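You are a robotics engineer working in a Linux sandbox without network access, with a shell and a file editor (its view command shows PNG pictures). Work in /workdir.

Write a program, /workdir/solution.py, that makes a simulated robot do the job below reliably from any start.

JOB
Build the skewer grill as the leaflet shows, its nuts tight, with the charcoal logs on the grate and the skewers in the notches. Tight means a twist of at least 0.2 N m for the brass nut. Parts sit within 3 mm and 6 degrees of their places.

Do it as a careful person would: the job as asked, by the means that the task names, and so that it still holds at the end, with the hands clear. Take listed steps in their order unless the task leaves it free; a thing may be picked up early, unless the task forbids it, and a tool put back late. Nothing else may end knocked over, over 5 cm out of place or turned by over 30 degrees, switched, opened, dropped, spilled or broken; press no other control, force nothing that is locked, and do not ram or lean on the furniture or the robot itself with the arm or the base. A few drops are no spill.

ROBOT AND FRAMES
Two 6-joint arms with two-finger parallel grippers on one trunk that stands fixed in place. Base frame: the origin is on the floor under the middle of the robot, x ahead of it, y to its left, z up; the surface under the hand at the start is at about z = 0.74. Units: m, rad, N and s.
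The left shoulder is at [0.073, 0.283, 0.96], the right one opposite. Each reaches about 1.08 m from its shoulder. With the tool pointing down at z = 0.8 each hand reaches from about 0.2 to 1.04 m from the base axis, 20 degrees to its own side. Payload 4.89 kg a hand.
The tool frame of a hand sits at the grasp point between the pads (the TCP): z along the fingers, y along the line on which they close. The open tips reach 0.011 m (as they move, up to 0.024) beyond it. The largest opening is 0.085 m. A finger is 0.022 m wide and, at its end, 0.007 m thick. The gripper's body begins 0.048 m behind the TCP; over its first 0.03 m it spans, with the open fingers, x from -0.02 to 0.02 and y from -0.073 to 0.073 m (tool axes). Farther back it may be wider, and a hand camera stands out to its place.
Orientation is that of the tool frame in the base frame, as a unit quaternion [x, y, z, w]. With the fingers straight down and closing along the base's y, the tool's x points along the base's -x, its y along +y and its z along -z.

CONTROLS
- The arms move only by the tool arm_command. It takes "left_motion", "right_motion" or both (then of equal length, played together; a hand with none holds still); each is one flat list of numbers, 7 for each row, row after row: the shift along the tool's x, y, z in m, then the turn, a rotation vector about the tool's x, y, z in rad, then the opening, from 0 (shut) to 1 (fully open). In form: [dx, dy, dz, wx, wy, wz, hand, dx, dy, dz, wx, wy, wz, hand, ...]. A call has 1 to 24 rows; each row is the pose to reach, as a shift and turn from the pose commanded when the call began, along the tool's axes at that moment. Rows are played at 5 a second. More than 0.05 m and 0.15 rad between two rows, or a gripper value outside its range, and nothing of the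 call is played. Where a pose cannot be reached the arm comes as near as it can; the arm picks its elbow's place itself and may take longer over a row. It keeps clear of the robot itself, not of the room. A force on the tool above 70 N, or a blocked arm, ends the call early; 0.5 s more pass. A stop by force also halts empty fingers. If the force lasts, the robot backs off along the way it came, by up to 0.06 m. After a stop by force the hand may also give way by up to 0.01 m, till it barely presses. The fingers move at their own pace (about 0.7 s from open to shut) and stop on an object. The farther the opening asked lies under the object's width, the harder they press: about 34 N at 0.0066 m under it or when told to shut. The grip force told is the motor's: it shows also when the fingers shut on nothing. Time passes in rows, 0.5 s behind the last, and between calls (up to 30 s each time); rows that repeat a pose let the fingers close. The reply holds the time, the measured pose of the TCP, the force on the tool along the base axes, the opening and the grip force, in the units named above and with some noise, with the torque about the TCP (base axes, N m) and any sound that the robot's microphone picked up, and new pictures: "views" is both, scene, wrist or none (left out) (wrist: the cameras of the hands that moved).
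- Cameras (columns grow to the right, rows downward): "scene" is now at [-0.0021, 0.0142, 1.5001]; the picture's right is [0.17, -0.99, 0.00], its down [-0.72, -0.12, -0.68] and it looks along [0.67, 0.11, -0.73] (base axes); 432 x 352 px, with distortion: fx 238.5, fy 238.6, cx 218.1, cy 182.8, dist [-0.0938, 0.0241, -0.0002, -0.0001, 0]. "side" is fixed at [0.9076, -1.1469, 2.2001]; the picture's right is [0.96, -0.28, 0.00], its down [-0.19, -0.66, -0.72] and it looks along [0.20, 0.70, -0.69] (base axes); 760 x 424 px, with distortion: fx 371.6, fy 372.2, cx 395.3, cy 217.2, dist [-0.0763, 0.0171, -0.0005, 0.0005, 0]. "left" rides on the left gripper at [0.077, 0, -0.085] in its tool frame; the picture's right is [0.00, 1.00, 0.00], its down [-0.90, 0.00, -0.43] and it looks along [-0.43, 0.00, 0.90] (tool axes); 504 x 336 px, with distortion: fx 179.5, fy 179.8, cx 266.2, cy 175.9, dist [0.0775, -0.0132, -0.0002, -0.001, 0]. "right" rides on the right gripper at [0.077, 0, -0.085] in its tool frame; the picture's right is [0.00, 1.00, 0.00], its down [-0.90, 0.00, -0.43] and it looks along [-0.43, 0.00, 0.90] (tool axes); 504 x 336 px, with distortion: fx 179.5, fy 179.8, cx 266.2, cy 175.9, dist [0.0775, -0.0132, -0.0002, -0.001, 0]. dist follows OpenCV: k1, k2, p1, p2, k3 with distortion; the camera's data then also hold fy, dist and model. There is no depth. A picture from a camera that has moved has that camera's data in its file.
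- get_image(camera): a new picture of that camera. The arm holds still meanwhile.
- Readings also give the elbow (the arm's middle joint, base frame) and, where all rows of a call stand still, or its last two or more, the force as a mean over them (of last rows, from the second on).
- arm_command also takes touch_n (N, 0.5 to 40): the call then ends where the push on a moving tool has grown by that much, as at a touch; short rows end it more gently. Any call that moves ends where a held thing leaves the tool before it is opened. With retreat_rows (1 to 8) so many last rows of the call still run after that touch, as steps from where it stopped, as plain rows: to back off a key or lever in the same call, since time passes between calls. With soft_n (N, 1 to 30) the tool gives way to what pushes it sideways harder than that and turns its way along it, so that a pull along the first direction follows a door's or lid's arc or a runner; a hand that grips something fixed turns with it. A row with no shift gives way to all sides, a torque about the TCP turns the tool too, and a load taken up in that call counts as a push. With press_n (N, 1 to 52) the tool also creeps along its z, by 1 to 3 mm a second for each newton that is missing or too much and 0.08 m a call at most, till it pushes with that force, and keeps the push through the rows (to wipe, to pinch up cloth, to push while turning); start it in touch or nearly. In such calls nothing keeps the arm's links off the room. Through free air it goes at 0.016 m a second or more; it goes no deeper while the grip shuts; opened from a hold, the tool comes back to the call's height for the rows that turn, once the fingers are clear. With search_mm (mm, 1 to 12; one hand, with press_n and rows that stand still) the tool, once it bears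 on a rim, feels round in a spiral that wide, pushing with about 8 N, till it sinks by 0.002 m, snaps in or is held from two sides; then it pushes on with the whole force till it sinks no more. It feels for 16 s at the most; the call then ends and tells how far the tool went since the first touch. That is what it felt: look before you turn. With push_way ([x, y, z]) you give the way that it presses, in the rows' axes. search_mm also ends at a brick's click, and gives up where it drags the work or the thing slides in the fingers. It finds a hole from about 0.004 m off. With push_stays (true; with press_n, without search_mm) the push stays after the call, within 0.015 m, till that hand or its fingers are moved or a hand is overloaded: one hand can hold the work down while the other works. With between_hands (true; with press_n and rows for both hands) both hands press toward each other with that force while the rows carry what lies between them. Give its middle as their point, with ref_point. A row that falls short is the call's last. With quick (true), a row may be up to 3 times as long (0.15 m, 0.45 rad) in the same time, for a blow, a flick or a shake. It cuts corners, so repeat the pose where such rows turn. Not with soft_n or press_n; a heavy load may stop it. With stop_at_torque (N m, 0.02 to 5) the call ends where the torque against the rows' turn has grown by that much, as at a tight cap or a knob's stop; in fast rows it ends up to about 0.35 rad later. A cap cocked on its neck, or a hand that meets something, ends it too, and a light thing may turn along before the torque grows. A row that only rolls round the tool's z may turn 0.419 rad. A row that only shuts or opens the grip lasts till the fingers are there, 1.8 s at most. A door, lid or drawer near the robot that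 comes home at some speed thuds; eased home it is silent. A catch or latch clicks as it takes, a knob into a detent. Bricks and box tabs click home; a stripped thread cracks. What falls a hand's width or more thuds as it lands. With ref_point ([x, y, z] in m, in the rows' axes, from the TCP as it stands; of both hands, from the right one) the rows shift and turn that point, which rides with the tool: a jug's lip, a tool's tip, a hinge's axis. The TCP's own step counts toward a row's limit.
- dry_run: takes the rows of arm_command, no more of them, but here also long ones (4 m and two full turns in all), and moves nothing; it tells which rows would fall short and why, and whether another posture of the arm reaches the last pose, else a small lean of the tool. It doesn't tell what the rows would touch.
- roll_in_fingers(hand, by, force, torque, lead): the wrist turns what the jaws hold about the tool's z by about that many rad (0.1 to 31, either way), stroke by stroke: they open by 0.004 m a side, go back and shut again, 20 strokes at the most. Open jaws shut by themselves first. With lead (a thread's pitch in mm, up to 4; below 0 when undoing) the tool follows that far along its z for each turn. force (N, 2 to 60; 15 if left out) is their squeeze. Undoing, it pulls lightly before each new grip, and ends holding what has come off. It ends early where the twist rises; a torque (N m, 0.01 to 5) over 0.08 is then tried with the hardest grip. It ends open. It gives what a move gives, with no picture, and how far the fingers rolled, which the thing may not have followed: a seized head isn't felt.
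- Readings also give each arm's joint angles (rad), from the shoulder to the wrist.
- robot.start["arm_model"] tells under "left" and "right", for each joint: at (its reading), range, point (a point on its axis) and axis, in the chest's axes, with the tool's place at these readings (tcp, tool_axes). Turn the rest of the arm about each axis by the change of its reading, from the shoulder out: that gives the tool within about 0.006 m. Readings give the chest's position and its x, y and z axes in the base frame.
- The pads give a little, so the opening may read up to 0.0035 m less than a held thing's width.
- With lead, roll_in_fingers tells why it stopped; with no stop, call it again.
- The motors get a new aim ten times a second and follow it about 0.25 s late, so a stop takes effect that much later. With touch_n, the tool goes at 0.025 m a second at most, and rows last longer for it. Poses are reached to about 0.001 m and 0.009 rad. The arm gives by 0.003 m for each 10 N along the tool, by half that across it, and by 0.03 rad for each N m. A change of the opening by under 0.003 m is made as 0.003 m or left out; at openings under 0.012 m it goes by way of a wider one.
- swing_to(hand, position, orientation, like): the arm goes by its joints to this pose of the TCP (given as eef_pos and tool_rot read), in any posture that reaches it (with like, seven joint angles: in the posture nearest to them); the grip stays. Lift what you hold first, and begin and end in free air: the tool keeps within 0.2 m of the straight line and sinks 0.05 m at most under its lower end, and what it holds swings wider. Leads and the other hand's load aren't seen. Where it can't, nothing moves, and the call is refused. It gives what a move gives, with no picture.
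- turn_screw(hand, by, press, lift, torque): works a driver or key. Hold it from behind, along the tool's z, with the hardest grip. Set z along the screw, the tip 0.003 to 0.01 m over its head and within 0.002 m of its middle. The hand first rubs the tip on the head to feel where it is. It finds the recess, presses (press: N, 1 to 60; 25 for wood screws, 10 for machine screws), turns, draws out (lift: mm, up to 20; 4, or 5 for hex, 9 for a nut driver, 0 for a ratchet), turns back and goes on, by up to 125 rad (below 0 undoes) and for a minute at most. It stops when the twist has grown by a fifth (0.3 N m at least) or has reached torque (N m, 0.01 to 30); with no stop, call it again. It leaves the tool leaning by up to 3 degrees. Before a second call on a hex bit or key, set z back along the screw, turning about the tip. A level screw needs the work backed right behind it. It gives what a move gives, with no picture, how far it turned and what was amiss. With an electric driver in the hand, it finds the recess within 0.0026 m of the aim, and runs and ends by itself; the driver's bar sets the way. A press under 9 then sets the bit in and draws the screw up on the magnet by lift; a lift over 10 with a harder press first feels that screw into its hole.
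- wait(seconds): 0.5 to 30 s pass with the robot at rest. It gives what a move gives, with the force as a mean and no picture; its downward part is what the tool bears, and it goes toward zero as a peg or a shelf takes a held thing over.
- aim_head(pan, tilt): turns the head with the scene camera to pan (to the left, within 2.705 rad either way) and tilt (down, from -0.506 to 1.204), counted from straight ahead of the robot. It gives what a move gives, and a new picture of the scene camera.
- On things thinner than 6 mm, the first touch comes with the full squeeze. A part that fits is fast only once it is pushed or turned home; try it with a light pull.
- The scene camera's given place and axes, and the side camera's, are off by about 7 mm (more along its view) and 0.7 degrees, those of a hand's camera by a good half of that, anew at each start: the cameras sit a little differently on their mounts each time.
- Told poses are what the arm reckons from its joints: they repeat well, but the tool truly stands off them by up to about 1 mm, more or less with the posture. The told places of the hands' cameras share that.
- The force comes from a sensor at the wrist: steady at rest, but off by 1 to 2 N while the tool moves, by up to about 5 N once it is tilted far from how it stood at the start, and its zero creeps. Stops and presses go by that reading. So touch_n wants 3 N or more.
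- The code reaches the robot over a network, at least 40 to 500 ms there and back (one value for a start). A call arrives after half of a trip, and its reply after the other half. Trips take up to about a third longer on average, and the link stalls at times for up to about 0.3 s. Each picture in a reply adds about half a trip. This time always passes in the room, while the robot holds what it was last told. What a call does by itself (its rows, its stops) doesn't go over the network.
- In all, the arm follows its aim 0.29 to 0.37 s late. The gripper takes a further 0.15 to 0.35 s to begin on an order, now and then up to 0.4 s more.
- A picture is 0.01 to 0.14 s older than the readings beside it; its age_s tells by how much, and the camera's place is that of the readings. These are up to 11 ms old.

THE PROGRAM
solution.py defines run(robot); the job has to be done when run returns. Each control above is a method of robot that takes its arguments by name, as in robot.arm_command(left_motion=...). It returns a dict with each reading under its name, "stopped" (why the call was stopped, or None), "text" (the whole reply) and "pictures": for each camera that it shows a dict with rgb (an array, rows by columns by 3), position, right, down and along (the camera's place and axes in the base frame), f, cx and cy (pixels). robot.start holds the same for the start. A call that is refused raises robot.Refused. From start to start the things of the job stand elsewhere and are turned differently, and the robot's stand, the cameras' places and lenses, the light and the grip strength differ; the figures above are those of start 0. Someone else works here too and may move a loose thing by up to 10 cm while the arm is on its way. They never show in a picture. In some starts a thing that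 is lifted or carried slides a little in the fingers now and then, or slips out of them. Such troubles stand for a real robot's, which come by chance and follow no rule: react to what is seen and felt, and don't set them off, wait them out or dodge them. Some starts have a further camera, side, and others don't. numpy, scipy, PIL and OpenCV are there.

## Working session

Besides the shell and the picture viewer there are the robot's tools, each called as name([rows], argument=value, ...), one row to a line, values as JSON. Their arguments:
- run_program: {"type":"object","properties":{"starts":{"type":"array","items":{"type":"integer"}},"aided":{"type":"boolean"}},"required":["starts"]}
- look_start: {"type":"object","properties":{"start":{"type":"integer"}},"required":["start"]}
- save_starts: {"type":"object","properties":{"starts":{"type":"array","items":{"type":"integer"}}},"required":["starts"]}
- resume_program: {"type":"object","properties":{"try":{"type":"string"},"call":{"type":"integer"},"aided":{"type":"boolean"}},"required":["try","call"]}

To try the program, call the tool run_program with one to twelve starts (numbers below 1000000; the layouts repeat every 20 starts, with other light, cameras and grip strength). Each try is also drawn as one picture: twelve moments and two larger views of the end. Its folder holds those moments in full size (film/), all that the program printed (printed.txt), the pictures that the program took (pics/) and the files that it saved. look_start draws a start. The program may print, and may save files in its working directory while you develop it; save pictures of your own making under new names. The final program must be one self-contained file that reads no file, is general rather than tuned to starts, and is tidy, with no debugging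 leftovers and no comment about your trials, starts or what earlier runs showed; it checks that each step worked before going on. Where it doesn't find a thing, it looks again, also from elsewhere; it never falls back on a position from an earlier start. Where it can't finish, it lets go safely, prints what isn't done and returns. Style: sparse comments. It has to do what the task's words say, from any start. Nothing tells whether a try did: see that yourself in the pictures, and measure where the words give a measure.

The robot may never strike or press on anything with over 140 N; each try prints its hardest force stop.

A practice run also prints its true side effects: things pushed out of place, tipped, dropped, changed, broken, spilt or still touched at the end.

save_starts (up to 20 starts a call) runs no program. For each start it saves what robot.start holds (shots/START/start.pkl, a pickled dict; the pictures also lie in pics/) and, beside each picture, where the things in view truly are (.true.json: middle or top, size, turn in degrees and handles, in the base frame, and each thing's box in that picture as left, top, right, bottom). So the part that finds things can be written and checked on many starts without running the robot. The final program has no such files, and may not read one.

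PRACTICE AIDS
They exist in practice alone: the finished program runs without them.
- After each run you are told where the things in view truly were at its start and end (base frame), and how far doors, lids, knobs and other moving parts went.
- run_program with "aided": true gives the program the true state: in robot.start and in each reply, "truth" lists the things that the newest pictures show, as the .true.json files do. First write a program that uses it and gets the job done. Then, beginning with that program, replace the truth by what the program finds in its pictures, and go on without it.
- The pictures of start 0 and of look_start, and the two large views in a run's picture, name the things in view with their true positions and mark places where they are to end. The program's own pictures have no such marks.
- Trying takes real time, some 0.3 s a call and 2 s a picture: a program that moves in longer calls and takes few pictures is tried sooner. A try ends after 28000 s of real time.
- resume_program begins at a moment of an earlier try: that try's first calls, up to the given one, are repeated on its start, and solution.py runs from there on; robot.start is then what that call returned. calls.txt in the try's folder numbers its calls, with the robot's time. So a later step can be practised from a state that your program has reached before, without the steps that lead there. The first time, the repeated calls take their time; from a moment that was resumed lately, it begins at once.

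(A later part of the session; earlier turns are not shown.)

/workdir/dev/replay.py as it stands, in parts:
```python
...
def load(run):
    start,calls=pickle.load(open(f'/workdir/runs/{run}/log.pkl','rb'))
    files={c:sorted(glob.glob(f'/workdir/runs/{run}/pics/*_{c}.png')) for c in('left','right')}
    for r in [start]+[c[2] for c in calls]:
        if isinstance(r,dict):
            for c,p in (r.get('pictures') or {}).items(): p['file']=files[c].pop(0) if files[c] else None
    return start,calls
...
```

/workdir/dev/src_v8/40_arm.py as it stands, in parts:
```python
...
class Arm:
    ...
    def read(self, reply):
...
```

run_program(starts=[320,321,323,325,327,329,330,331,333,335,336,339])

```text
start 320: the program ran to its end; ended at 1719 s after 339 calls; force stops 0; side effects: none; picture: runs/031_start320/film.png
truly, at the start (base frame, m): skewer grill frame middle [0.811, 0.079, 0.793], turned 90.0 degrees; long firebrick middle [0.542, 0.346, 0.77], turned 80.0 degrees; long firebrick middle [0.602, 0.462, 0.77], turned 91.0 degrees; long firebrick middle [0.664, 0.363, 0.77], turned 67.0 degrees; long firebrick middle [0.828, 0.353, 0.77], turned -136.0 degrees; short firebrick middle [0.543, 0.581, 0.77], turned 92.0 degrees; short firebrick middle [0.786, 0.584, 0.77], turned 78.0 degrees; fire grate middle [0.689, -0.155, 0.749], turned -3.0 degrees; charcoal log middle [0.696, 0.473, 0.754], turned 90.0 degrees; charcoal log middle [0.753, 0.471, 0.754], turned -32.0 degrees; charcoal log middle [0.934, 0.337, 0.754], turned -35.0 degrees; notched rail middle [0.516, 0.091, 0.751], turned -88.0 degrees; notched rail middle [0.565, 0.084, 0.751], turned -89.0 degrees; chicken skewer middle [0.734, -0.244, 0.759], turned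 -93.0 degrees; chicken skewer middle [0.731, -0.295, 0.759], turned -92.0 degrees; chicken skewer middle [0.728, -0.346, 0.759], turned -95.0 degrees
truly, at the end (base frame, m): skewer grill frame middle [0.81, 0.079, 0.793], turned 90.0 degrees; long firebrick middle [0.752, 0.142, 0.799], turned 89.0 degrees; long firebrick middle [0.87, 0.141, 0.799], turned 90.0 degrees; long firebrick middle [0.752, 0.015, 0.799], turned 90.0 degrees; long firebrick middle [0.868, 0.015, 0.799], turned -90.0 degrees; short firebrick middle [0.809, -0.057, 0.799], turned 0.0 degrees; short firebrick middle [0.81, 0.214, 0.799], turned 0.0 degrees; fire grate middle [0.81, 0.078, 0.778], turned -90.0 degrees; charcoal log middle [0.812, 0.078, 0.801], turned -153.0 degrees; charcoal log middle [0.81, 0.149, 0.801], turned -93.0 degrees; charcoal log middle [0.81, 0.008, 0.801], turned 96.0 degrees; notched rail middle [0.753, 0.078, 0.84], turned -90.0 degrees; notched rail middle [0.868, 0.078, 0.84], turned -90.0 degrees; chicken skewer middle [0.81, 0.1, 0.842], turned -90.0 degrees; chicken skewer middle [0.81, 0.054, 0.842], turned -90.0 degrees; chicken skewer middle [0.81, 0.148, 0.842], turned -90.0 degrees
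The grill is built.

start 321: the program ran to its end; ended at 1844 s after 371 calls; force stops 0; side effects: none; picture: runs/031_start321/film.png
truly, at the start (base frame, m): skewer grill frame middle [0.81, 0.14, 0.793], turned -90.0 degrees; long firebrick middle [0.593, 0.46, 0.77], turned 90.0 degrees; long firebrick middle [0.854, 0.374, 0.77], turned -5.0 degrees; long firebrick middle [0.962, 0.372, 0.77], turned -76.0 degrees; long firebrick middle [0.693, 0.282, 0.77], turned 76.0 degrees; short firebrick middle [0.733, 0.615, 0.77], turned 36.0 degrees; short firebrick middle [0.701, 0.399, 0.77], turned -21.0 degrees; fire grate middle [0.742, -0.074, 0.749], turned 0.0 degrees; charcoal log middle [0.707, 0.517, 0.754], turned 97.0 degrees; charcoal log middle [0.784, 0.486, 0.754], turned -47.0 degrees; charcoal log middle [0.972, 0.499, 0.754], turned -54.0 degrees; notched rail middle [0.586, 0.157, 0.751], turned -96.0 degrees; notched rail middle [0.639, 0.14, 0.751], turned -90.0 degrees; chicken skewer middle [0.862, -0.18, 0.759], turned -103.0 degrees; chicken skewer middle [0.851, -0.23, 0.759], turned -101.0 degrees; chicken skewer middle [0.839, -0.28, 0.759], turned -105.0 degrees
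truly, at the end (base frame, m): skewer grill frame middle [0.781, 0.14, 0.793], turned -91.0 degrees; long firebrick middle [0.84, 0.203, 0.799], turned 89.0 degrees; long firebrick middle [0.838, 0.076, 0.799], turned -91.0 degrees; long firebrick middle [0.724, 0.204, 0.799], turned -91.0 degrees; long firebrick middle [0.723, 0.078, 0.799], turned 89.0 degrees; short firebrick middle [0.779, 0.005, 0.799], turned -1.0 degrees; short firebrick middle [0.783, 0.275, 0.799], turned -1.0 degrees; fire grate middle [0.782, 0.14, 0.778], turned 89.0 degrees; charcoal log middle [0.78, 0.07, 0.801], turned 79.0 degrees; charcoal log middle [0.781, 0.14, 0.801], turned -20.0 degrees; charcoal log middle [0.781, 0.211, 0.801], turned -80.0 degrees; notched rail middle [0.839, 0.139, 0.84], turned -91.0 degrees; notched rail middle [0.723, 0.141, 0.84], turned -91.0 degrees; chicken skewer middle [0.781, 0.162, 0.842], turned -91.0 degrees; chicken skewer middle [0.781, 0.116, 0.842], turned -91.0 degrees; chicken skewer middle [0.783, 0.209, 0.842], turned -91.0 degrees
The grill is built.

start 323: the program ran to its end; ended at 1458 s after 340 calls; force stops 0; side effects: none; picture: runs/031_start323/film.png
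truly, at the start (base frame, m): skewer grill frame middle [0.653, -0.021, 0.793], turned -84.0 degrees; long firebrick middle [0.469, 0.319, 0.77], turned 65.0 degrees; long firebrick middle [0.563, 0.208, 0.77], turned -30.0 degrees; long firebrick middle [0.91, 0.281, 0.77], turned 103.0 degrees; long firebrick middle [0.797, 0.227, 0.77], turned 11.0 degrees; short firebrick middle [0.627, 0.304, 0.77], turned 3.0 degrees; short firebrick middle [0.605, 0.464, 0.77], turned -108.0 degrees; fire grate middle [0.582, -0.224, 0.749], turned 2.0 degrees; charcoal log middle [0.545, 0.409, 0.754], turned 82.0 degrees; charcoal log middle [0.663, 0.364, 0.754], turned -47.0 degrees; charcoal log middle [0.786, 0.316, 0.754], turned -81.0 degrees; notched rail middle [0.407, -0.003, 0.751], turned 85.0 degrees; notched rail middle [0.463, 0.089, 0.751], turned -90.0 degrees; chicken skewer middle [0.649, -0.332, 0.759], turned -77.0 degrees; chicken skewer middle [0.661, -0.382, 0.759], turned -75.0 degrees; chicken skewer middle [0.672, -0.431, 0.759], turned -78.0 degrees
truly, at the end (base frame, m): skewer grill frame middle [0.653, -0.021, 0.793], turned -84.0 degrees; long firebrick middle [0.704, 0.048, 0.799], turned 95.0 degrees; long firebrick middle [0.601, -0.09, 0.799], turned -85.0 degrees; long firebrick middle [0.588, 0.036, 0.799], turned 95.0 degrees; long firebrick middle [0.717, -0.079, 0.799], turned -85.0 degrees; short firebrick middle [0.639, 0.113, 0.799], turned 6.0 degrees; short firebrick middle [0.665, -0.155, 0.799], turned -175.0 degrees; fire grate middle [0.653, -0.022, 0.778], turned 96.0 degrees; charcoal log middle [0.645, 0.049, 0.801], turned -82.0 degrees; charcoal log middle [0.653, -0.022, 0.801], turned -34.0 degrees; charcoal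 log middle [0.659, -0.091, 0.801], turned 91.0 degrees; notched rail middle [0.595, -0.027, 0.84], turned 96.0 degrees; notched rail middle [0.71, -0.016, 0.84], turned -85.0 degrees; chicken skewer middle [0.646, 0.046, 0.842], turned -84.0 degrees; chicken skewer middle [0.655, -0.045, 0.842], turned -84.0 degrees; chicken skewer middle [0.651, 0.002, 0.842], turned -84.0 degrees
The grill is built.

start 325: the program ran to its end; ended at 1474 s after 340 calls; force stops 0; side effects: none; picture: runs/031_start325/film.png
truly, at the start (base frame, m): skewer grill frame middle [0.71, 0.09, 0.793], turned -90.0 degrees; long firebrick middle [0.557, 0.411, 0.77], turned -110.0 degrees; long firebrick middle [0.598, 0.19, 0.77], turned 111.0 degrees; long firebrick middle [0.662, 0.35, 0.77], turned 83.0 degrees; long firebrick middle [0.803, 0.364, 0.77], turned -126.0 degrees; short firebrick middle [0.481, 0.507, 0.77], turned 60.0 degrees; short firebrick middle [0.453, 0.235, 0.77], turned 101.0 degrees; fire grate middle [0.622, -0.125, 0.749], turned -5.0 degrees; charcoal log middle [0.645, 0.471, 0.754], turned 84.0 degrees; charcoal log middle [0.711, 0.507, 0.754], turned -57.0 degrees; charcoal log middle [0.804, 0.487, 0.754], turned -62.0 degrees; notched rail middle [0.5, 0.085, 0.751], turned -91.0 degrees; notched rail middle [0.539, 0.09, 0.751], turned -90.0 degrees; chicken skewer middle [0.622, -0.249, 0.759], turned -71.0 degrees; chicken skewer middle [0.638, -0.297, 0.759], turned -69.0 degrees; chicken skewer middle [0.655, -0.345, 0.759], turned -73.0 degrees
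truly, at the end (base frame, m): skewer grill frame middle [0.71, 0.09, 0.793], turned -90.0 degrees; long firebrick middle [0.652, 0.154, 0.799], turned -90.0 degrees; long firebrick middle [0.652, 0.026, 0.799], turned 91.0 degrees; long firebrick middle [0.768, 0.026, 0.799], turned 90.0 degrees; long firebrick middle [0.767, 0.153, 0.799], turned -90.0 degrees; short firebrick middle [0.71, -0.045, 0.799], turned 0.0 degrees; short firebrick middle [0.71, 0.225, 0.799], turned 180.0 degrees; fire grate middle [0.71, 0.09, 0.778], turned 90.0 degrees; charcoal log middle [0.71, 0.02, 0.801], turned 92.0 degrees; charcoal log middle [0.71, 0.09, 0.801], turned -103.0 degrees; charcoal log middle [0.71, 0.161, 0.801], turned -91.0 degrees; notched rail middle [0.652, 0.09, 0.84], turned -90.0 degrees; notched rail middle [0.768, 0.09, 0.84], turned -90.0 degrees; chicken skewer middle [0.711, 0.159, 0.842], turned -90.0 degrees; chicken skewer middle [0.711, 0.114, 0.842], turned -90.0 degrees; chicken skewer middle [0.71, 0.02, 0.842], turned -90.0 degrees
The grill is built.

start 327: the program ran to its end; ended at 1611 s after 402 calls; force stops 0; side effects: none; picture: runs/031_start327/film.png
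truly, at the start (base frame, m): skewer grill frame middle [0.663, 0.044, 0.793], turned -91.0 degrees; long firebrick middle [0.476, 0.474, 0.77], turned 137.0 degrees; long firebrick middle [0.516, 0.32, 0.77], turned -109.0 degrees; long firebrick middle [0.41, 0.276, 0.77], turned -100.0 degrees; long firebrick middle [0.686, 0.525, 0.77], turned -16.0 degrees; short firebrick middle [0.743, 0.32, 0.77], turned -98.0 degrees; short firebrick middle [0.629, 0.29, 0.77], turned -109.0 degrees; fire grate middle [0.686, -0.164, 0.749], turned -5.0 degrees; charcoal log middle [0.567, 0.451, 0.754], turned 87.0 degrees; charcoal log middle [0.63, 0.393, 0.754], turned -61.0 degrees; charcoal log middle [0.838, 0.29, 0.754], turned -41.0 degrees; notched rail middle [0.427, 0.044, 0.751], turned -93.0 degrees; notched rail middle [0.474, 0.087, 0.751], turned -90.0 degrees; chicken skewer middle [0.569, -0.283, 0.759], turned -84.0 degrees; chicken skewer middle [0.574, -0.334, 0.759], turned -82.0 degrees; chicken skewer middle [0.579, -0.384, 0.759], turned -86.0 degrees
truly, at the end (base frame, m): skewer grill frame middle [0.663, 0.044, 0.793], turned -91.0 degrees; long firebrick middle [0.721, -0.021, 0.799], turned 89.0 degrees; long firebrick middle [0.605, 0.108, 0.799], turned -91.0 degrees; long firebrick middle [0.722, 0.106, 0.799], turned -90.0 degrees; long firebrick middle [0.604, -0.019, 0.799], turned -91.0 degrees; short firebrick middle [0.662, -0.091, 0.799], turned 179.0 degrees; short firebrick middle [0.665, 0.178, 0.799], turned 179.0 degrees; fire grate middle [0.663, 0.043, 0.778], turned 89.0 degrees; charcoal log middle [0.663, 0.044, 0.801], turned -91.0 degrees; charcoal log middle [0.664, 0.114, 0.801], turned -91.0 degrees; charcoal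 log middle [0.662, -0.026, 0.801], turned 90.0 degrees; notched rail middle [0.722, 0.042, 0.84], turned -91.0 degrees; notched rail middle [0.606, 0.044, 0.84], turned -91.0 degrees; chicken skewer middle [0.664, 0.066, 0.842], turned -90.0 degrees; chicken skewer middle [0.665, 0.113, 0.842], turned -91.0 degrees; chicken skewer middle [0.664, 0.02, 0.842], turned -91.0 degrees
Looking again: the log is not where it was.
Looking again: the rail does not go into its place.
The grill is built.

start 329: the program ran to its end; ended at 1720 s after 368 calls; force stops 0; side effects: none; picture: runs/031_start329/film.png
truly, at the start (base frame, m): skewer grill frame middle [0.819, 0.077, 0.793], turned 95.0 degrees; long firebrick middle [0.564, 0.362, 0.77], turned 94.0 degrees; long firebrick middle [0.623, 0.484, 0.77], turned -89.0 degrees; long firebrick middle [0.87, 0.346, 0.77], turned -76.0 degrees; long firebrick middle [0.771, 0.348, 0.77], turned -78.0 degrees; short firebrick middle [0.508, 0.348, 0.77], turned 76.0 degrees; short firebrick middle [0.686, 0.579, 0.77], turned 76.0 degrees; fire grate middle [0.691, -0.135, 0.749], turned -2.0 degrees; charcoal log middle [0.671, 0.474, 0.754], turned 81.0 degrees; charcoal log middle [0.625, 0.369, 0.754], turned -11.0 degrees; charcoal log middle [0.899, 0.476, 0.754], turned -46.0 degrees; notched rail middle [0.532, 0.114, 0.751], turned -84.0 degrees; notched rail middle [0.599, 0.085, 0.751], turned -92.0 degrees; chicken skewer middle [0.77, -0.248, 0.759], turned -82.0 degrees; chicken skewer middle [0.777, -0.298, 0.759], turned -80.0 degrees; chicken skewer middle [0.785, -0.349, 0.759], turned -83.0 degrees
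truly, at the end (base frame, m): skewer grill frame middle [0.796, 0.075, 0.793], turned 95.0 degrees; long firebrick middle [0.733, 0.133, 0.799], turned 95.0 degrees; long firebrick middle [0.849, 0.143, 0.799], turned -85.0 degrees; long firebrick middle [0.744, 0.007, 0.799], turned -85.0 degrees; long firebrick middle [0.859, 0.018, 0.799], turned -86.0 degrees; short firebrick middle [0.807, -0.058, 0.799], turned 5.0 degrees; short firebrick middle [0.784, 0.209, 0.799], turned 5.0 degrees; fire grate middle [0.795, 0.075, 0.778], turned -85.0 degrees; charcoal log middle [0.802, 0.006, 0.801], turned 107.0 degrees; charcoal log middle [0.79, 0.144, 0.801], turned -103.0 degrees; charcoal log middle [0.796, 0.075, 0.801], turned 174.0 degrees; notched rail middle [0.738, 0.069, 0.84], turned -85.0 degrees; notched rail middle [0.855, 0.08, 0.84], turned -85.0 degrees; chicken skewer middle [0.801, 0.005, 0.842], turned -85.0 degrees; chicken skewer middle [0.795, 0.098, 0.842], turned -85.0 degrees; chicken skewer middle [0.798, 0.052, 0.842], turned -85.0 degrees
The grill is built.

start 330: the program ran to its end; ended at 1511 s after 354 calls; force stops 0; side effects: none; picture: runs/031_start330/film.png
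truly, at the start (base frame, m): skewer grill frame middle [0.71, -0.06, 0.793], turned -90.0 degrees; long firebrick middle [0.52, 0.207, 0.77], turned -34.0 degrees; long firebrick middle [0.498, 0.371, 0.77], turned -90.0 degrees; long firebrick middle [0.693, 0.184, 0.77], turned -104.0 degrees; long firebrick middle [0.861, 0.279, 0.77], turned 150.0 degrees; short firebrick middle [0.638, 0.468, 0.77], turned -41.0 degrees; short firebrick middle [0.746, 0.396, 0.77], turned 15.0 degrees; fire grate middle [0.583, -0.26, 0.749], turned -4.0 degrees; charcoal log middle [0.567, 0.32, 0.754], turned 92.0 degrees; charcoal log middle [0.621, 0.346, 0.754], turned -43.0 degrees; charcoal log middle [0.689, 0.329, 0.754], turned -56.0 degrees; notched rail middle [0.48, -0.014, 0.751], turned -89.0 degrees; notched rail middle [0.539, -0.06, 0.751], turned -90.0 degrees; chicken skewer middle [0.751, -0.355, 0.759], turned -97.0 degrees; chicken skewer middle [0.745, -0.406, 0.759], turned -95.0 degrees; chicken skewer middle [0.739, -0.456, 0.759], turned -98.0 degrees
truly, at the end (base frame, m): skewer grill frame middle [0.71, -0.06, 0.793], turned -90.0 degrees; long firebrick middle [0.768, -0.123, 0.799], turned -90.0 degrees; long firebrick middle [0.768, 0.004, 0.799], turned -90.0 degrees; long firebrick middle [0.652, 0.003, 0.799], turned -90.0 degrees; long firebrick middle [0.652, -0.123, 0.799], turned 90.0 degrees; short firebrick middle [0.709, -0.195, 0.799], turned 180.0 degrees; short firebrick middle [0.71, 0.075, 0.799], turned 0.0 degrees; fire grate middle [0.71, -0.06, 0.778], turned 89.0 degrees; charcoal log middle [0.709, 0.01, 0.801], turned -90.0 degrees; charcoal log middle [0.71, -0.131, 0.801], turned 89.0 degrees; charcoal log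 middle [0.71, -0.06, 0.801], turned -88.0 degrees; notched rail middle [0.652, -0.061, 0.84], turned -90.0 degrees; notched rail middle [0.768, -0.059, 0.84], turned -90.0 degrees; chicken skewer middle [0.71, -0.084, 0.842], turned -90.0 degrees; chicken skewer middle [0.71, -0.037, 0.842], turned -90.0 degrees; chicken skewer middle [0.71, -0.129, 0.842], turned -90.0 degrees
Looking again: the nut is not where it was.
The grill is built.

start 331: the program ran to its end; ended at 1720 s after 399 calls; force stops 0; side effects: none; picture: runs/031_start331/film.png
truly, at the start (base frame, m): skewer grill frame middle [0.729, -0.007, 0.793], turned -95.0 degrees; long firebrick middle [0.544, 0.232, 0.77], turned -96.0 degrees; long firebrick middle [0.513, 0.377, 0.77], turned 102.0 degrees; long firebrick middle [0.646, 0.178, 0.77], turned 7.0 degrees; long firebrick middle [0.756, 0.247, 0.77], turned -33.0 degrees; short firebrick middle [1.007, 0.274, 0.77], turned 166.0 degrees; short firebrick middle [0.581, 0.418, 0.77], turned -120.0 degrees; fire grate middle [0.787, -0.214, 0.749], turned -2.0 degrees; charcoal log middle [0.685, 0.366, 0.754], turned 126.0 degrees; charcoal log middle [0.863, 0.289, 0.754], turned -31.0 degrees; charcoal log middle [0.82, 0.388, 0.754], turned -50.0 degrees; notched rail middle [0.547, -0.035, 0.751], turned -89.0 degrees; notched rail middle [0.609, -0.011, 0.751], turned -90.0 degrees; chicken skewer middle [0.753, -0.332, 0.759], turned -86.0 degrees; chicken skewer middle [0.757, -0.383, 0.759], turned -84.0 degrees; chicken skewer middle [0.761, -0.434, 0.759], turned -87.0 degrees
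truly, at the end (base frame, m): skewer grill frame middle [0.729, -0.007, 0.793], turned -95.0 degrees; long firebrick middle [0.781, -0.075, 0.799], turned -95.0 degrees; long firebrick middle [0.677, 0.061, 0.799], turned 85.0 degrees; long firebrick middle [0.792, 0.051, 0.799], turned -95.0 degrees; long firebrick middle [0.665, -0.066, 0.799], turned -95.0 degrees; short firebrick middle [0.717, -0.142, 0.799], turned 175.0 degrees; short firebrick middle [0.74, 0.127, 0.799], turned 175.0 degrees; fire grate middle [0.728, -0.007, 0.778], turned 85.0 degrees; charcoal log middle [0.723, -0.077, 0.801], turned 97.0 degrees; charcoal log middle [0.729, -0.007, 0.801], turned -145.0 degrees; charcoal log middle [0.735, 0.063, 0.801], turned -103.0 degrees; notched rail middle [0.67, -0.002, 0.84], turned -95.0 degrees; notched rail middle [0.787, -0.012, 0.84], turned -95.0 degrees; chicken skewer middle [0.727, -0.03, 0.842], turned -95.0 degrees; chicken skewer middle [0.734, 0.062, 0.842], turned -95.0 degrees; chicken skewer middle [0.731, 0.015, 0.842], turned -95.0 degrees
Looking again: the log is not where it was.
Looking again: the short brick has slipped out of the fingers.
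Looking again: the nut has slipped out of the fingers.
The grill is built.

start 333: the program ran to its end; ended at 1654 s after 390 calls; force stops 0; side effects: none; picture: runs/031_start333/film.png
truly, at the start (base frame, m): skewer grill frame middle [0.844, 0.085, 0.793], turned 94.0 degrees; long firebrick middle [0.656, 0.524, 0.77], turned -96.0 degrees; long firebrick middle [0.789, 0.552, 0.77], turned -162.0 degrees; long firebrick middle [0.594, 0.522, 0.77], turned -97.0 degrees; long firebrick middle [0.961, 0.395, 0.77], turned -135.0 degrees; short firebrick middle [0.817, 0.351, 0.77], turned 97.0 degrees; short firebrick middle [0.633, 0.383, 0.77], turned -17.0 degrees; fire grate middle [0.748, -0.135, 0.749], turned -2.0 degrees; charcoal log middle [0.742, 0.425, 0.754], turned 97.0 degrees; charcoal log middle [0.794, 0.443, 0.754], turned -48.0 degrees; charcoal log middle [0.901, 0.494, 0.754], turned -75.0 degrees; notched rail middle [0.576, 0.039, 0.751], turned 94.0 degrees; notched rail middle [0.652, 0.07, 0.751], turned -92.0 degrees; chicken skewer middle [0.717, -0.25, 0.759], turned -94.0 degrees; chicken skewer middle [0.714, -0.301, 0.759], turned -92.0 degrees; chicken skewer middle [0.711, -0.352, 0.759], turned -95.0 degrees
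truly, at the end (base frame, m): skewer grill frame middle [0.803, 0.082, 0.793], turned 96.0 degrees; long firebrick middle [0.855, 0.151, 0.799], turned -84.0 degrees; long firebrick middle [0.752, 0.014, 0.799], turned 96.0 degrees; long firebrick middle [0.739, 0.14, 0.799], turned -84.0 degrees; long firebrick middle [0.867, 0.025, 0.799], turned 96.0 degrees; short firebrick middle [0.816, -0.052, 0.799], turned 6.0 degrees; short firebrick middle [0.789, 0.216, 0.799], turned 6.0 degrees; fire grate middle [0.803, 0.082, 0.778], turned 96.0 degrees; charcoal log middle [0.81, 0.012, 0.801], turned 97.0 degrees; charcoal log middle [0.804, 0.083, 0.801], turned -89.0 degrees; charcoal log middle [0.795, 0.152, 0.801], turned -85.0 degrees; notched rail middle [0.745, 0.077, 0.84], turned 96.0 degrees; notched rail middle [0.861, 0.087, 0.84], turned -84.0 degrees; chicken skewer middle [0.811, 0.014, 0.842], turned -84.0 degrees; chicken skewer middle [0.796, 0.151, 0.842], turned -84.0 degrees; chicken skewer middle [0.806, 0.059, 0.842], turned -84.0 degrees
Looking again: the grate has slipped out of the fingers.
The grill is built.

start 335: the program ran to its end; ended at 1608 s after 343 calls; force stops 0; side effects: none; picture: runs/031_start335/film.png
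truly, at the start (base frame, m): skewer grill frame middle [0.619, 0.15, 0.793], turned -92.0 degrees; long firebrick middle [0.403, 0.415, 0.77], turned -78.0 degrees; long firebrick middle [0.622, 0.645, 0.77], turned 112.0 degrees; long firebrick middle [0.493, 0.399, 0.77], turned 34.0 degrees; long firebrick middle [0.72, 0.395, 0.77], turned 149.0 degrees; short firebrick middle [0.46, 0.545, 0.77], turned -173.0 degrees; short firebrick middle [0.346, 0.37, 0.77], turned 92.0 degrees; fire grate middle [0.647, -0.069, 0.749], turned 1.0 degrees; charcoal log middle [0.539, 0.528, 0.754], turned 92.0 degrees; charcoal log middle [0.604, 0.472, 0.754], turned -48.0 degrees; charcoal log middle [0.728, 0.488, 0.754], turned -78.0 degrees; notched rail middle [0.363, 0.156, 0.751], turned -91.0 degrees; notched rail middle [0.429, 0.151, 0.751], turned -90.0 degrees; chicken skewer middle [0.501, -0.162, 0.759], turned -99.0 degrees; chicken skewer middle [0.493, -0.212, 0.759], turned -97.0 degrees; chicken skewer middle [0.485, -0.262, 0.759], turned -101.0 degrees
truly, at the end (base frame, m): skewer grill frame middle [0.618, 0.15, 0.793], turned -92.0 degrees; long firebrick middle [0.563, 0.215, 0.799], turned -91.0 degrees; long firebrick middle [0.678, 0.212, 0.799], turned 88.0 degrees; long firebrick middle [0.675, 0.085, 0.799], turned -92.0 degrees; long firebrick middle [0.559, 0.088, 0.799], turned 88.0 degrees; short firebrick middle [0.623, 0.285, 0.799], turned 178.0 degrees; short firebrick middle [0.614, 0.015, 0.799], turned -2.0 degrees; fire grate middle [0.619, 0.15, 0.778], turned 88.0 degrees; charcoal log middle [0.621, 0.22, 0.801], turned -86.0 degrees; charcoal log middle [0.619, 0.15, 0.801], turned -35.0 degrees; charcoal log middle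 [0.616, 0.079, 0.801], turned 84.0 degrees; notched rail middle [0.676, 0.148, 0.84], turned -92.0 degrees; notched rail middle [0.561, 0.152, 0.84], turned -92.0 degrees; chicken skewer middle [0.619, 0.172, 0.842], turned -92.0 degrees; chicken skewer middle [0.618, 0.126, 0.842], turned -92.0 degrees; chicken skewer middle [0.622, 0.219, 0.842], turned -92.0 degrees
Looking again: the rail is not where it was.
The grill is built.

start 336: the program ran to its end; ended at 1530 s after 333 calls; force stops 0; side effects: none; picture: runs/031_start336/film.png
truly, at the start (base frame, m): skewer grill frame middle [0.81, 0.09, 0.793], turned -90.0 degrees; long firebrick middle [0.667, 0.552, 0.77], turned 91.0 degrees; long firebrick middle [0.665, 0.383, 0.77], turned 77.0 degrees; long firebrick middle [0.942, 0.16, 0.77], turned 80.0 degrees; long firebrick middle [0.762, 0.392, 0.77], turned 173.0 degrees; short firebrick middle [0.582, 0.417, 0.77], turned -134.0 degrees; short firebrick middle [0.925, 0.357, 0.77], turned 163.0 degrees; fire grate middle [0.73, -0.12, 0.749], turned 0.0 degrees; charcoal log middle [0.741, 0.488, 0.754], turned 86.0 degrees; charcoal log middle [0.802, 0.492, 0.754], turned -34.0 degrees; charcoal log middle [0.886, 0.508, 0.754], turned -63.0 degrees; notched rail middle [0.583, 0.098, 0.751], turned -94.0 degrees; notched rail middle [0.639, 0.09, 0.751], turned -90.0 degrees; chicken skewer middle [0.823, -0.207, 0.759], turned -96.0 degrees; chicken skewer middle [0.817, -0.258, 0.759], turned -95.0 degrees; chicken skewer middle [0.812, -0.309, 0.759], turned -98.0 degrees
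truly, at the end (base frame, m): skewer grill frame middle [0.81, 0.09, 0.793], turned -90.0 degrees; long firebrick middle [0.868, 0.153, 0.799], turned 90.0 degrees; long firebrick middle [0.869, 0.026, 0.799], turned 90.0 degrees; long firebrick middle [0.751, 0.152, 0.799], turned 90.0 degrees; long firebrick middle [0.751, 0.027, 0.799], turned 90.0 degrees; short firebrick middle [0.81, -0.045, 0.799], turned -180.0 degrees; short firebrick middle [0.81, 0.224, 0.799], turned -180.0 degrees; fire grate middle [0.81, 0.09, 0.778], turned -90.0 degrees; charcoal log middle [0.81, 0.02, 0.801], turned 90.0 degrees; charcoal log middle [0.81, 0.161, 0.801], turned -90.0 degrees; charcoal log middle [0.81, 0.09, 0.801], turned -39.0 degrees; notched rail middle [0.868, 0.089, 0.84], turned -90.0 degrees; notched rail middle [0.752, 0.089, 0.84], turned -90.0 degrees; chicken skewer middle [0.81, 0.067, 0.842], turned -90.0 degrees; chicken skewer middle [0.811, 0.02, 0.842], turned -90.0 degrees; chicken skewer middle [0.81, 0.159, 0.842], turned -90.0 degrees
The grill is built.

start 339: the program ran to its end; ended at 1666 s after 367 calls; force stops 0; side effects: none; picture: runs/031_start339/film.png
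truly, at the start (base frame, m): skewer grill frame middle [0.603, 0.032, 0.793], turned -88.0 degrees; long firebrick middle [0.589, 0.316, 0.77], turned 45.0 degrees; long firebrick middle [0.411, 0.226, 0.77], turned -11.0 degrees; long firebrick middle [0.832, 0.324, 0.77], turned 72.0 degrees; long firebrick middle [0.743, 0.221, 0.77], turned -81.0 degrees; short firebrick middle [0.506, 0.527, 0.77], turned -173.0 degrees; short firebrick middle [0.446, 0.405, 0.77], turned 130.0 degrees; fire grate middle [0.512, -0.179, 0.749], turned 7.0 degrees; charcoal log middle [0.529, 0.432, 0.754], turned 93.0 degrees; charcoal log middle [0.694, 0.332, 0.754], turned -38.0 degrees; charcoal log middle [0.646, 0.445, 0.754], turned -30.0 degrees; notched rail middle [0.365, -0.067, 0.751], turned 91.0 degrees; notched rail middle [0.44, 0.041, 0.751], turned -93.0 degrees; chicken skewer middle [0.582, -0.298, 0.759], turned -106.0 degrees; chicken skewer middle [0.568, -0.347, 0.759], turned -104.0 degrees; chicken skewer middle [0.553, -0.396, 0.759], turned -108.0 degrees
truly, at the end (base frame, m): skewer grill frame middle [0.602, 0.033, 0.793], turned -88.0 degrees; long firebrick middle [0.657, 0.098, 0.799], turned 92.0 degrees; long firebrick middle [0.547, -0.033, 0.799], turned -87.0 degrees; long firebrick middle [0.662, -0.028, 0.799], turned 93.0 degrees; long firebrick middle [0.542, 0.093, 0.799], turned -88.0 degrees; short firebrick middle [0.596, 0.167, 0.799], turned -177.0 degrees; short firebrick middle [0.608, -0.102, 0.799], turned 2.0 degrees; fire grate middle [0.602, 0.032, 0.778], turned 93.0 degrees; charcoal log middle [0.599, 0.103, 0.801], turned -177.0 degrees; charcoal log middle [0.605, -0.038, 0.801], turned 95.0 degrees; charcoal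 log middle [0.602, 0.033, 0.801], turned -94.0 degrees; notched rail middle [0.545, 0.029, 0.84], turned 93.0 degrees; notched rail middle [0.661, 0.035, 0.84], turned -88.0 degrees; chicken skewer middle [0.6, 0.101, 0.842], turned -87.0 degrees; chicken skewer middle [0.604, 0.009, 0.842], turned -88.0 degrees; chicken skewer middle [0.605, -0.036, 0.842], turned -88.0 degrees
Looking again: the log has slipped out of the fingers.
The grill is built.
```

```bash
cd /workdir; ls runs/031_start339/pics | tail -8; ls runs/031_start339/film; python3 - <<'E'
import glob,cv2,numpy as np
runs=sorted(glob.glob('runs/031_start*'))
for part,rs in enumerate((runs[:6],runs[6:])):
    rows=[]
    for r in rs:
        ps=[p for p in sorted(glob.glob(r+'/pics/*.png'),key=lambda p:int(p.split('/')[-1].split('_')[0])) if 'left' in p or 'right' in p][-3:]
        ims=[cv2.imread(p) for p in ps]
        cv2.putText(ims[0],r[-3:],(5,25),0,0.9,(0,0,255),2)
        rows.append(np.hstack([im[:270] for im in ims]))
    cv2.imwrite(f'view/end{part}.png',np.vstack(rows))
E
```

```text
410_right.json
410_right.png
418_right.json
418_right.png
419_right.json
419_right.png
420_right.json
420_right.png
00_0s.png
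01_77s.png
02_120s.png
03_153s.png
04_218s.png
05_320s.png
06_446s.png
07_624s.png
08_999s.png
09_1199s.png
10_1464s.png
11_1666s.png
```

View /workdir/view/end0.png

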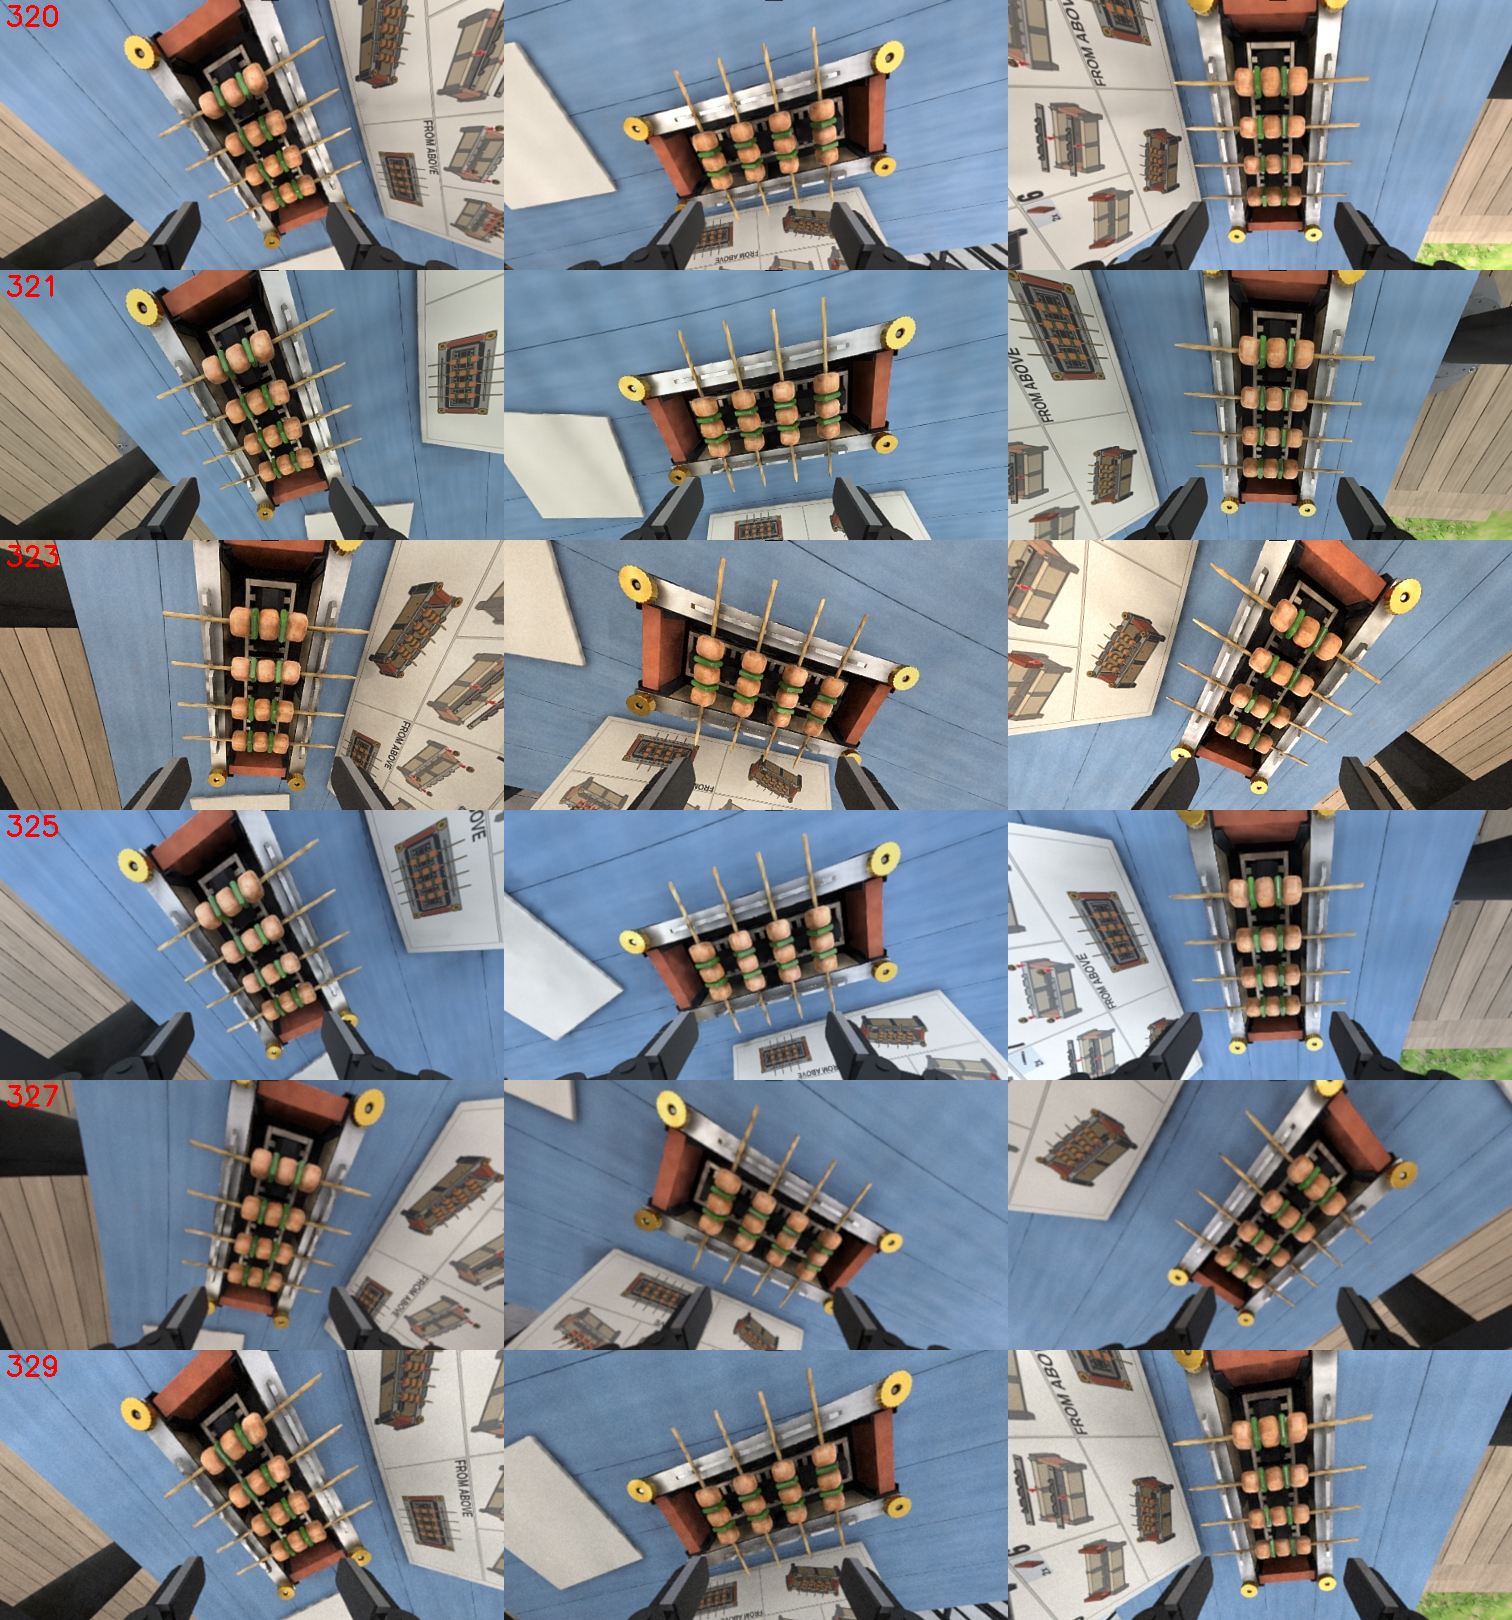

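View /workdir/view/end1.png

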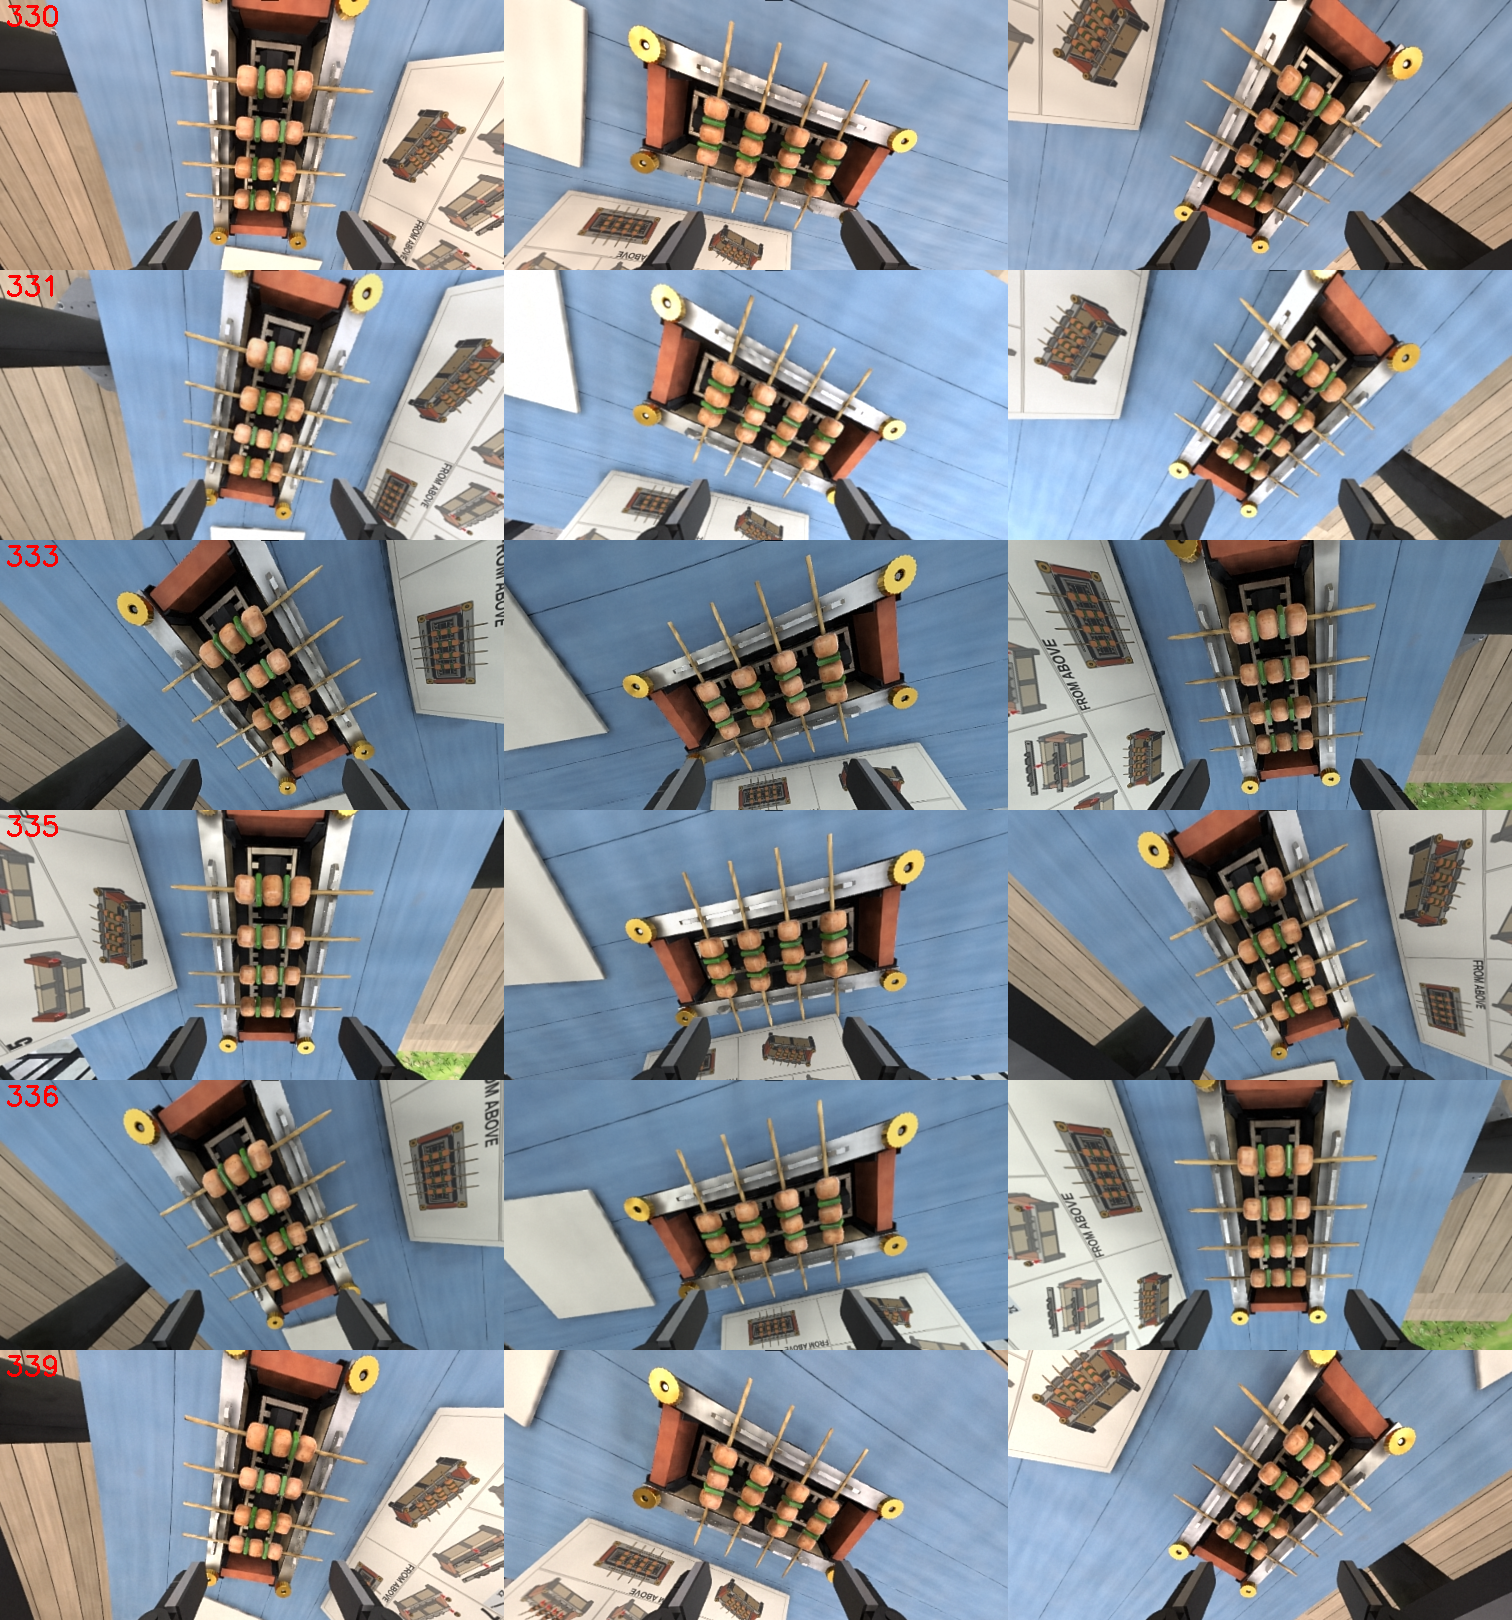

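```bash
cd /workdir; python3 - <<'E'
import glob,cv2,numpy as np,json,re
runs=sorted(glob.glob('runs/031_start*'))
print(open(glob.glob(runs[0]+'/pics/*left.json')[-1]).read()[:600])
tiles=[]
for r in runs:
    calls=[l.split() for l in open(r+'/calls.txt')]
    rolls=[int(c[0]) for c in calls if c[-1]=='roll_in_fingers']
    ps=[p for p in sorted(glob.glob(r+'/pics/*.png'),key=lambda p:int(p.split('/')[-1].split('_')[0])) if 'left' in p or 'right' in p]
    print(r,len(calls),rolls,len(ps))
E
```

```text
{"position": [0.5549, 0.4225, 0.9138], "right": [0.9847, -0.1745, -0.0011], "down": [-0.1571, -0.8897, 0.4287], "along": [-0.0757, -0.4219, -0.9035], "f": 179.5, "cx": 266.2, "cy": 175.9, "fy": 179.8, "dist": [0.0775, -0.0132, -0.0002, -0.001, 0], "model": "radial", "age_s": 0.017}
runs/031_start320 339 [221, 222, 223, 236, 237, 238, 252, 253, 254, 268, 269, 270, 271] 192
runs/031_start321 371 [252, 253, 254, 268, 269, 270, 285, 286, 287, 303, 304, 305] 212
runs/031_start323 340 [221, 222, 223, 239, 240, 241, 255, 256, 257, 272, 273, 274] 192
runs/031_start325 340 [218, 219, 220, 234, 235, 236, 252, 253, 254, 269, 270, 271] 192
runs/031_start327 402 [288, 289, 290, 304, 305, 306, 322, 323, 324, 337, 338, 339] 219
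runs/031_start329 368 [249, 250, 251, 265, 266, 267, 281, 282, 283, 284, 304, 305, 306] 207
runs/031_start330 354 [233, 234, 235, 249, 250, 251, 267, 268, 269, 283, 284, 285] 203
runs/031_start331 399 [239, 240, 241, 269, 270, 271, 298, 299, 300, 331, 332, 333] 235
runs/031_start333 390 [269, 270, 271, 285, 286, 287, 302, 303, 304, 321, 322, 323] 221
runs/031_start335 343 [231, 232, 233, 247, 248, 249, 262, 263, 264, 281, 282, 283] 197
runs/031_start336 333 [214, 215, 216, 230, 231, 232, 245, 246, 247, 263, 264, 265] 192
runs/031_start339 367 [248, 249, 250, 267, 268, 269, 283, 284, 285, 298, 299, 300] 212
```

```bash
cd /workdir; python3 - <<'E'
import glob,cv2,numpy as np,json
frames={320:(.81,.079,90),321:(.781,.14,-91),323:(.653,-.021,-84),325:(.71,.09,-90),327:(.663,.044,-91),329:(.796,.075,95),330:(.71,-.06,-90),331:(.729,-.007,-95),333:(.803,.082,96),335:(.618,.15,-92),336:(.81,.09,-90),339:(.602,.033,-88)}
tiles=[]
for s,(x,y,a) in frames.items():
    r=f'runs/031_start{s}'
    ps=[p for p in sorted(glob.glob(r+'/pics/*.json'),key=lambda p:int(p.split('/')[-1].split('_')[0])) if ('left' in p or 'right' in p) and 'true' not in p]
    J=[json.load(open(p)) for p in ps]
    hi=[abs(j['position'][2]-1.055)<0.003 and np.hypot(j['position'][0]-x,j['position'][1]-y)<0.12 for j in J]
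    groups=[i for i in range(len(J)-2) if all(hi[i:i+3])]
    i=[g for g in groups if g<len(J)-8][-1]
    a=np.radians(a); U=np.array([np.cos(a),np.sin(a),0]);V=np.array([-np.sin(a),np.cos(a),0])
    k=min(range(i,i+3),key=lambda k:abs((np.array(J[k]['position'])-(x,y,0))@V))
    j=J[k]; im=cv2.imread(ps[k].replace('.json','.png'))
    v,u=np.mgrid[-75:75:0.5,-150:150:0.5]
    P=np.array([x,y,0.801])+u[...,None]*U/1000-v[...,None]*V/1000
    R=np.array([j['right'],j['down'],j['along']])
    px,_=cv2.projectPoints(((P.reshape(-1,3)-j['position'])@R.T),np.zeros(3),np.zeros(3),np.array([[j['f'],0,j['cx']],[0,j['fy'],j['cy']],[0,0,1]]),np.array(j['dist'],float))
    px=px.reshape(*u.shape,2).astype(np.float32)
    t=cv2.remap(im,px[...,0],px[...,1],cv2.INTER_CUBIC)
    t=(255*(t/255)**0.55).astype(np.uint8)
    cv2.putText(t,str(s),(5,25),0,0.9,(0,0,255),2)
    tiles.append(t)
cv2.imwrite('view/logs.png',np.vstack([np.hstack(tiles[i:i+3]) for i in range(0,12,3)]))
E
sed -n 195,262p runs/031_start327/calls.txt | tr '\n' ';'
```

```text
195 522.3 s arm_command;196 523.3 s arm_command;197 524.3 s arm_command;198 526.1 s arm_command;199 527.3 s arm_command;200 528.5 s arm_command;201 529.5 s arm_command;202 530.5 s arm_command;203 531.5 s arm_command;204 533.2 s arm_command;205 534.4 s arm_command;206 535.7 s arm_command;207 536.6 s arm_command;208 538.0 s arm_command;209 539.2 s arm_command;210 540.4 s arm_command;211 541.5 s arm_command;212 542.5 s arm_command;213 543.4 s arm_command;214 544.9 s arm_command;215 546.1 s arm_command;216 547.3 s arm_command;217 548.3 s arm_command;218 549.3 s arm_command;219 550.9 s arm_command;220 552.1 s arm_command;221 553.3 s arm_command;222 554.3 s arm_command;223 555.3 s arm_command;224 556.3 s arm_command;225 558.0 s arm_command;226 559.2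 s arm_command;227 560.4 s arm_command;228 562.2 s arm_command;229 566.9 s arm_command;230 572.1 s arm_command;231 573.5 s arm_command;232 575.6 s arm_command;233 580.0 s arm_command;234 584.1 s arm_command;235 588.2 s arm_command;236 603.3 s arm_command;237 607.4 s arm_command;238 611.5 s arm_command;239 613.7 s arm_command;240 617.8 s arm_command;241 621.8 s arm_command;242 629.5 s arm_command;243 630.7 s arm_command;244 632.6 s arm_command;245 633.7 s arm_command;246 635.9 s arm_command;247 637.8 s arm_command;248 640.5 s arm_command;249 643.6 s arm_command;250 645.0 s arm_command;251 646.3 s arm_command;252 647.2 s arm_command;253 648.2 s arm_command;254 649.2 s arm_command;255 651.3 s arm_command;256 653.1 s arm_command;257 654.7 s arm_command;258 658.8 s arm_command;259 660.9 s arm_command;260 662.0 s arm_command;261 664.2 s arm_command;262 666.1 s arm_command;
```

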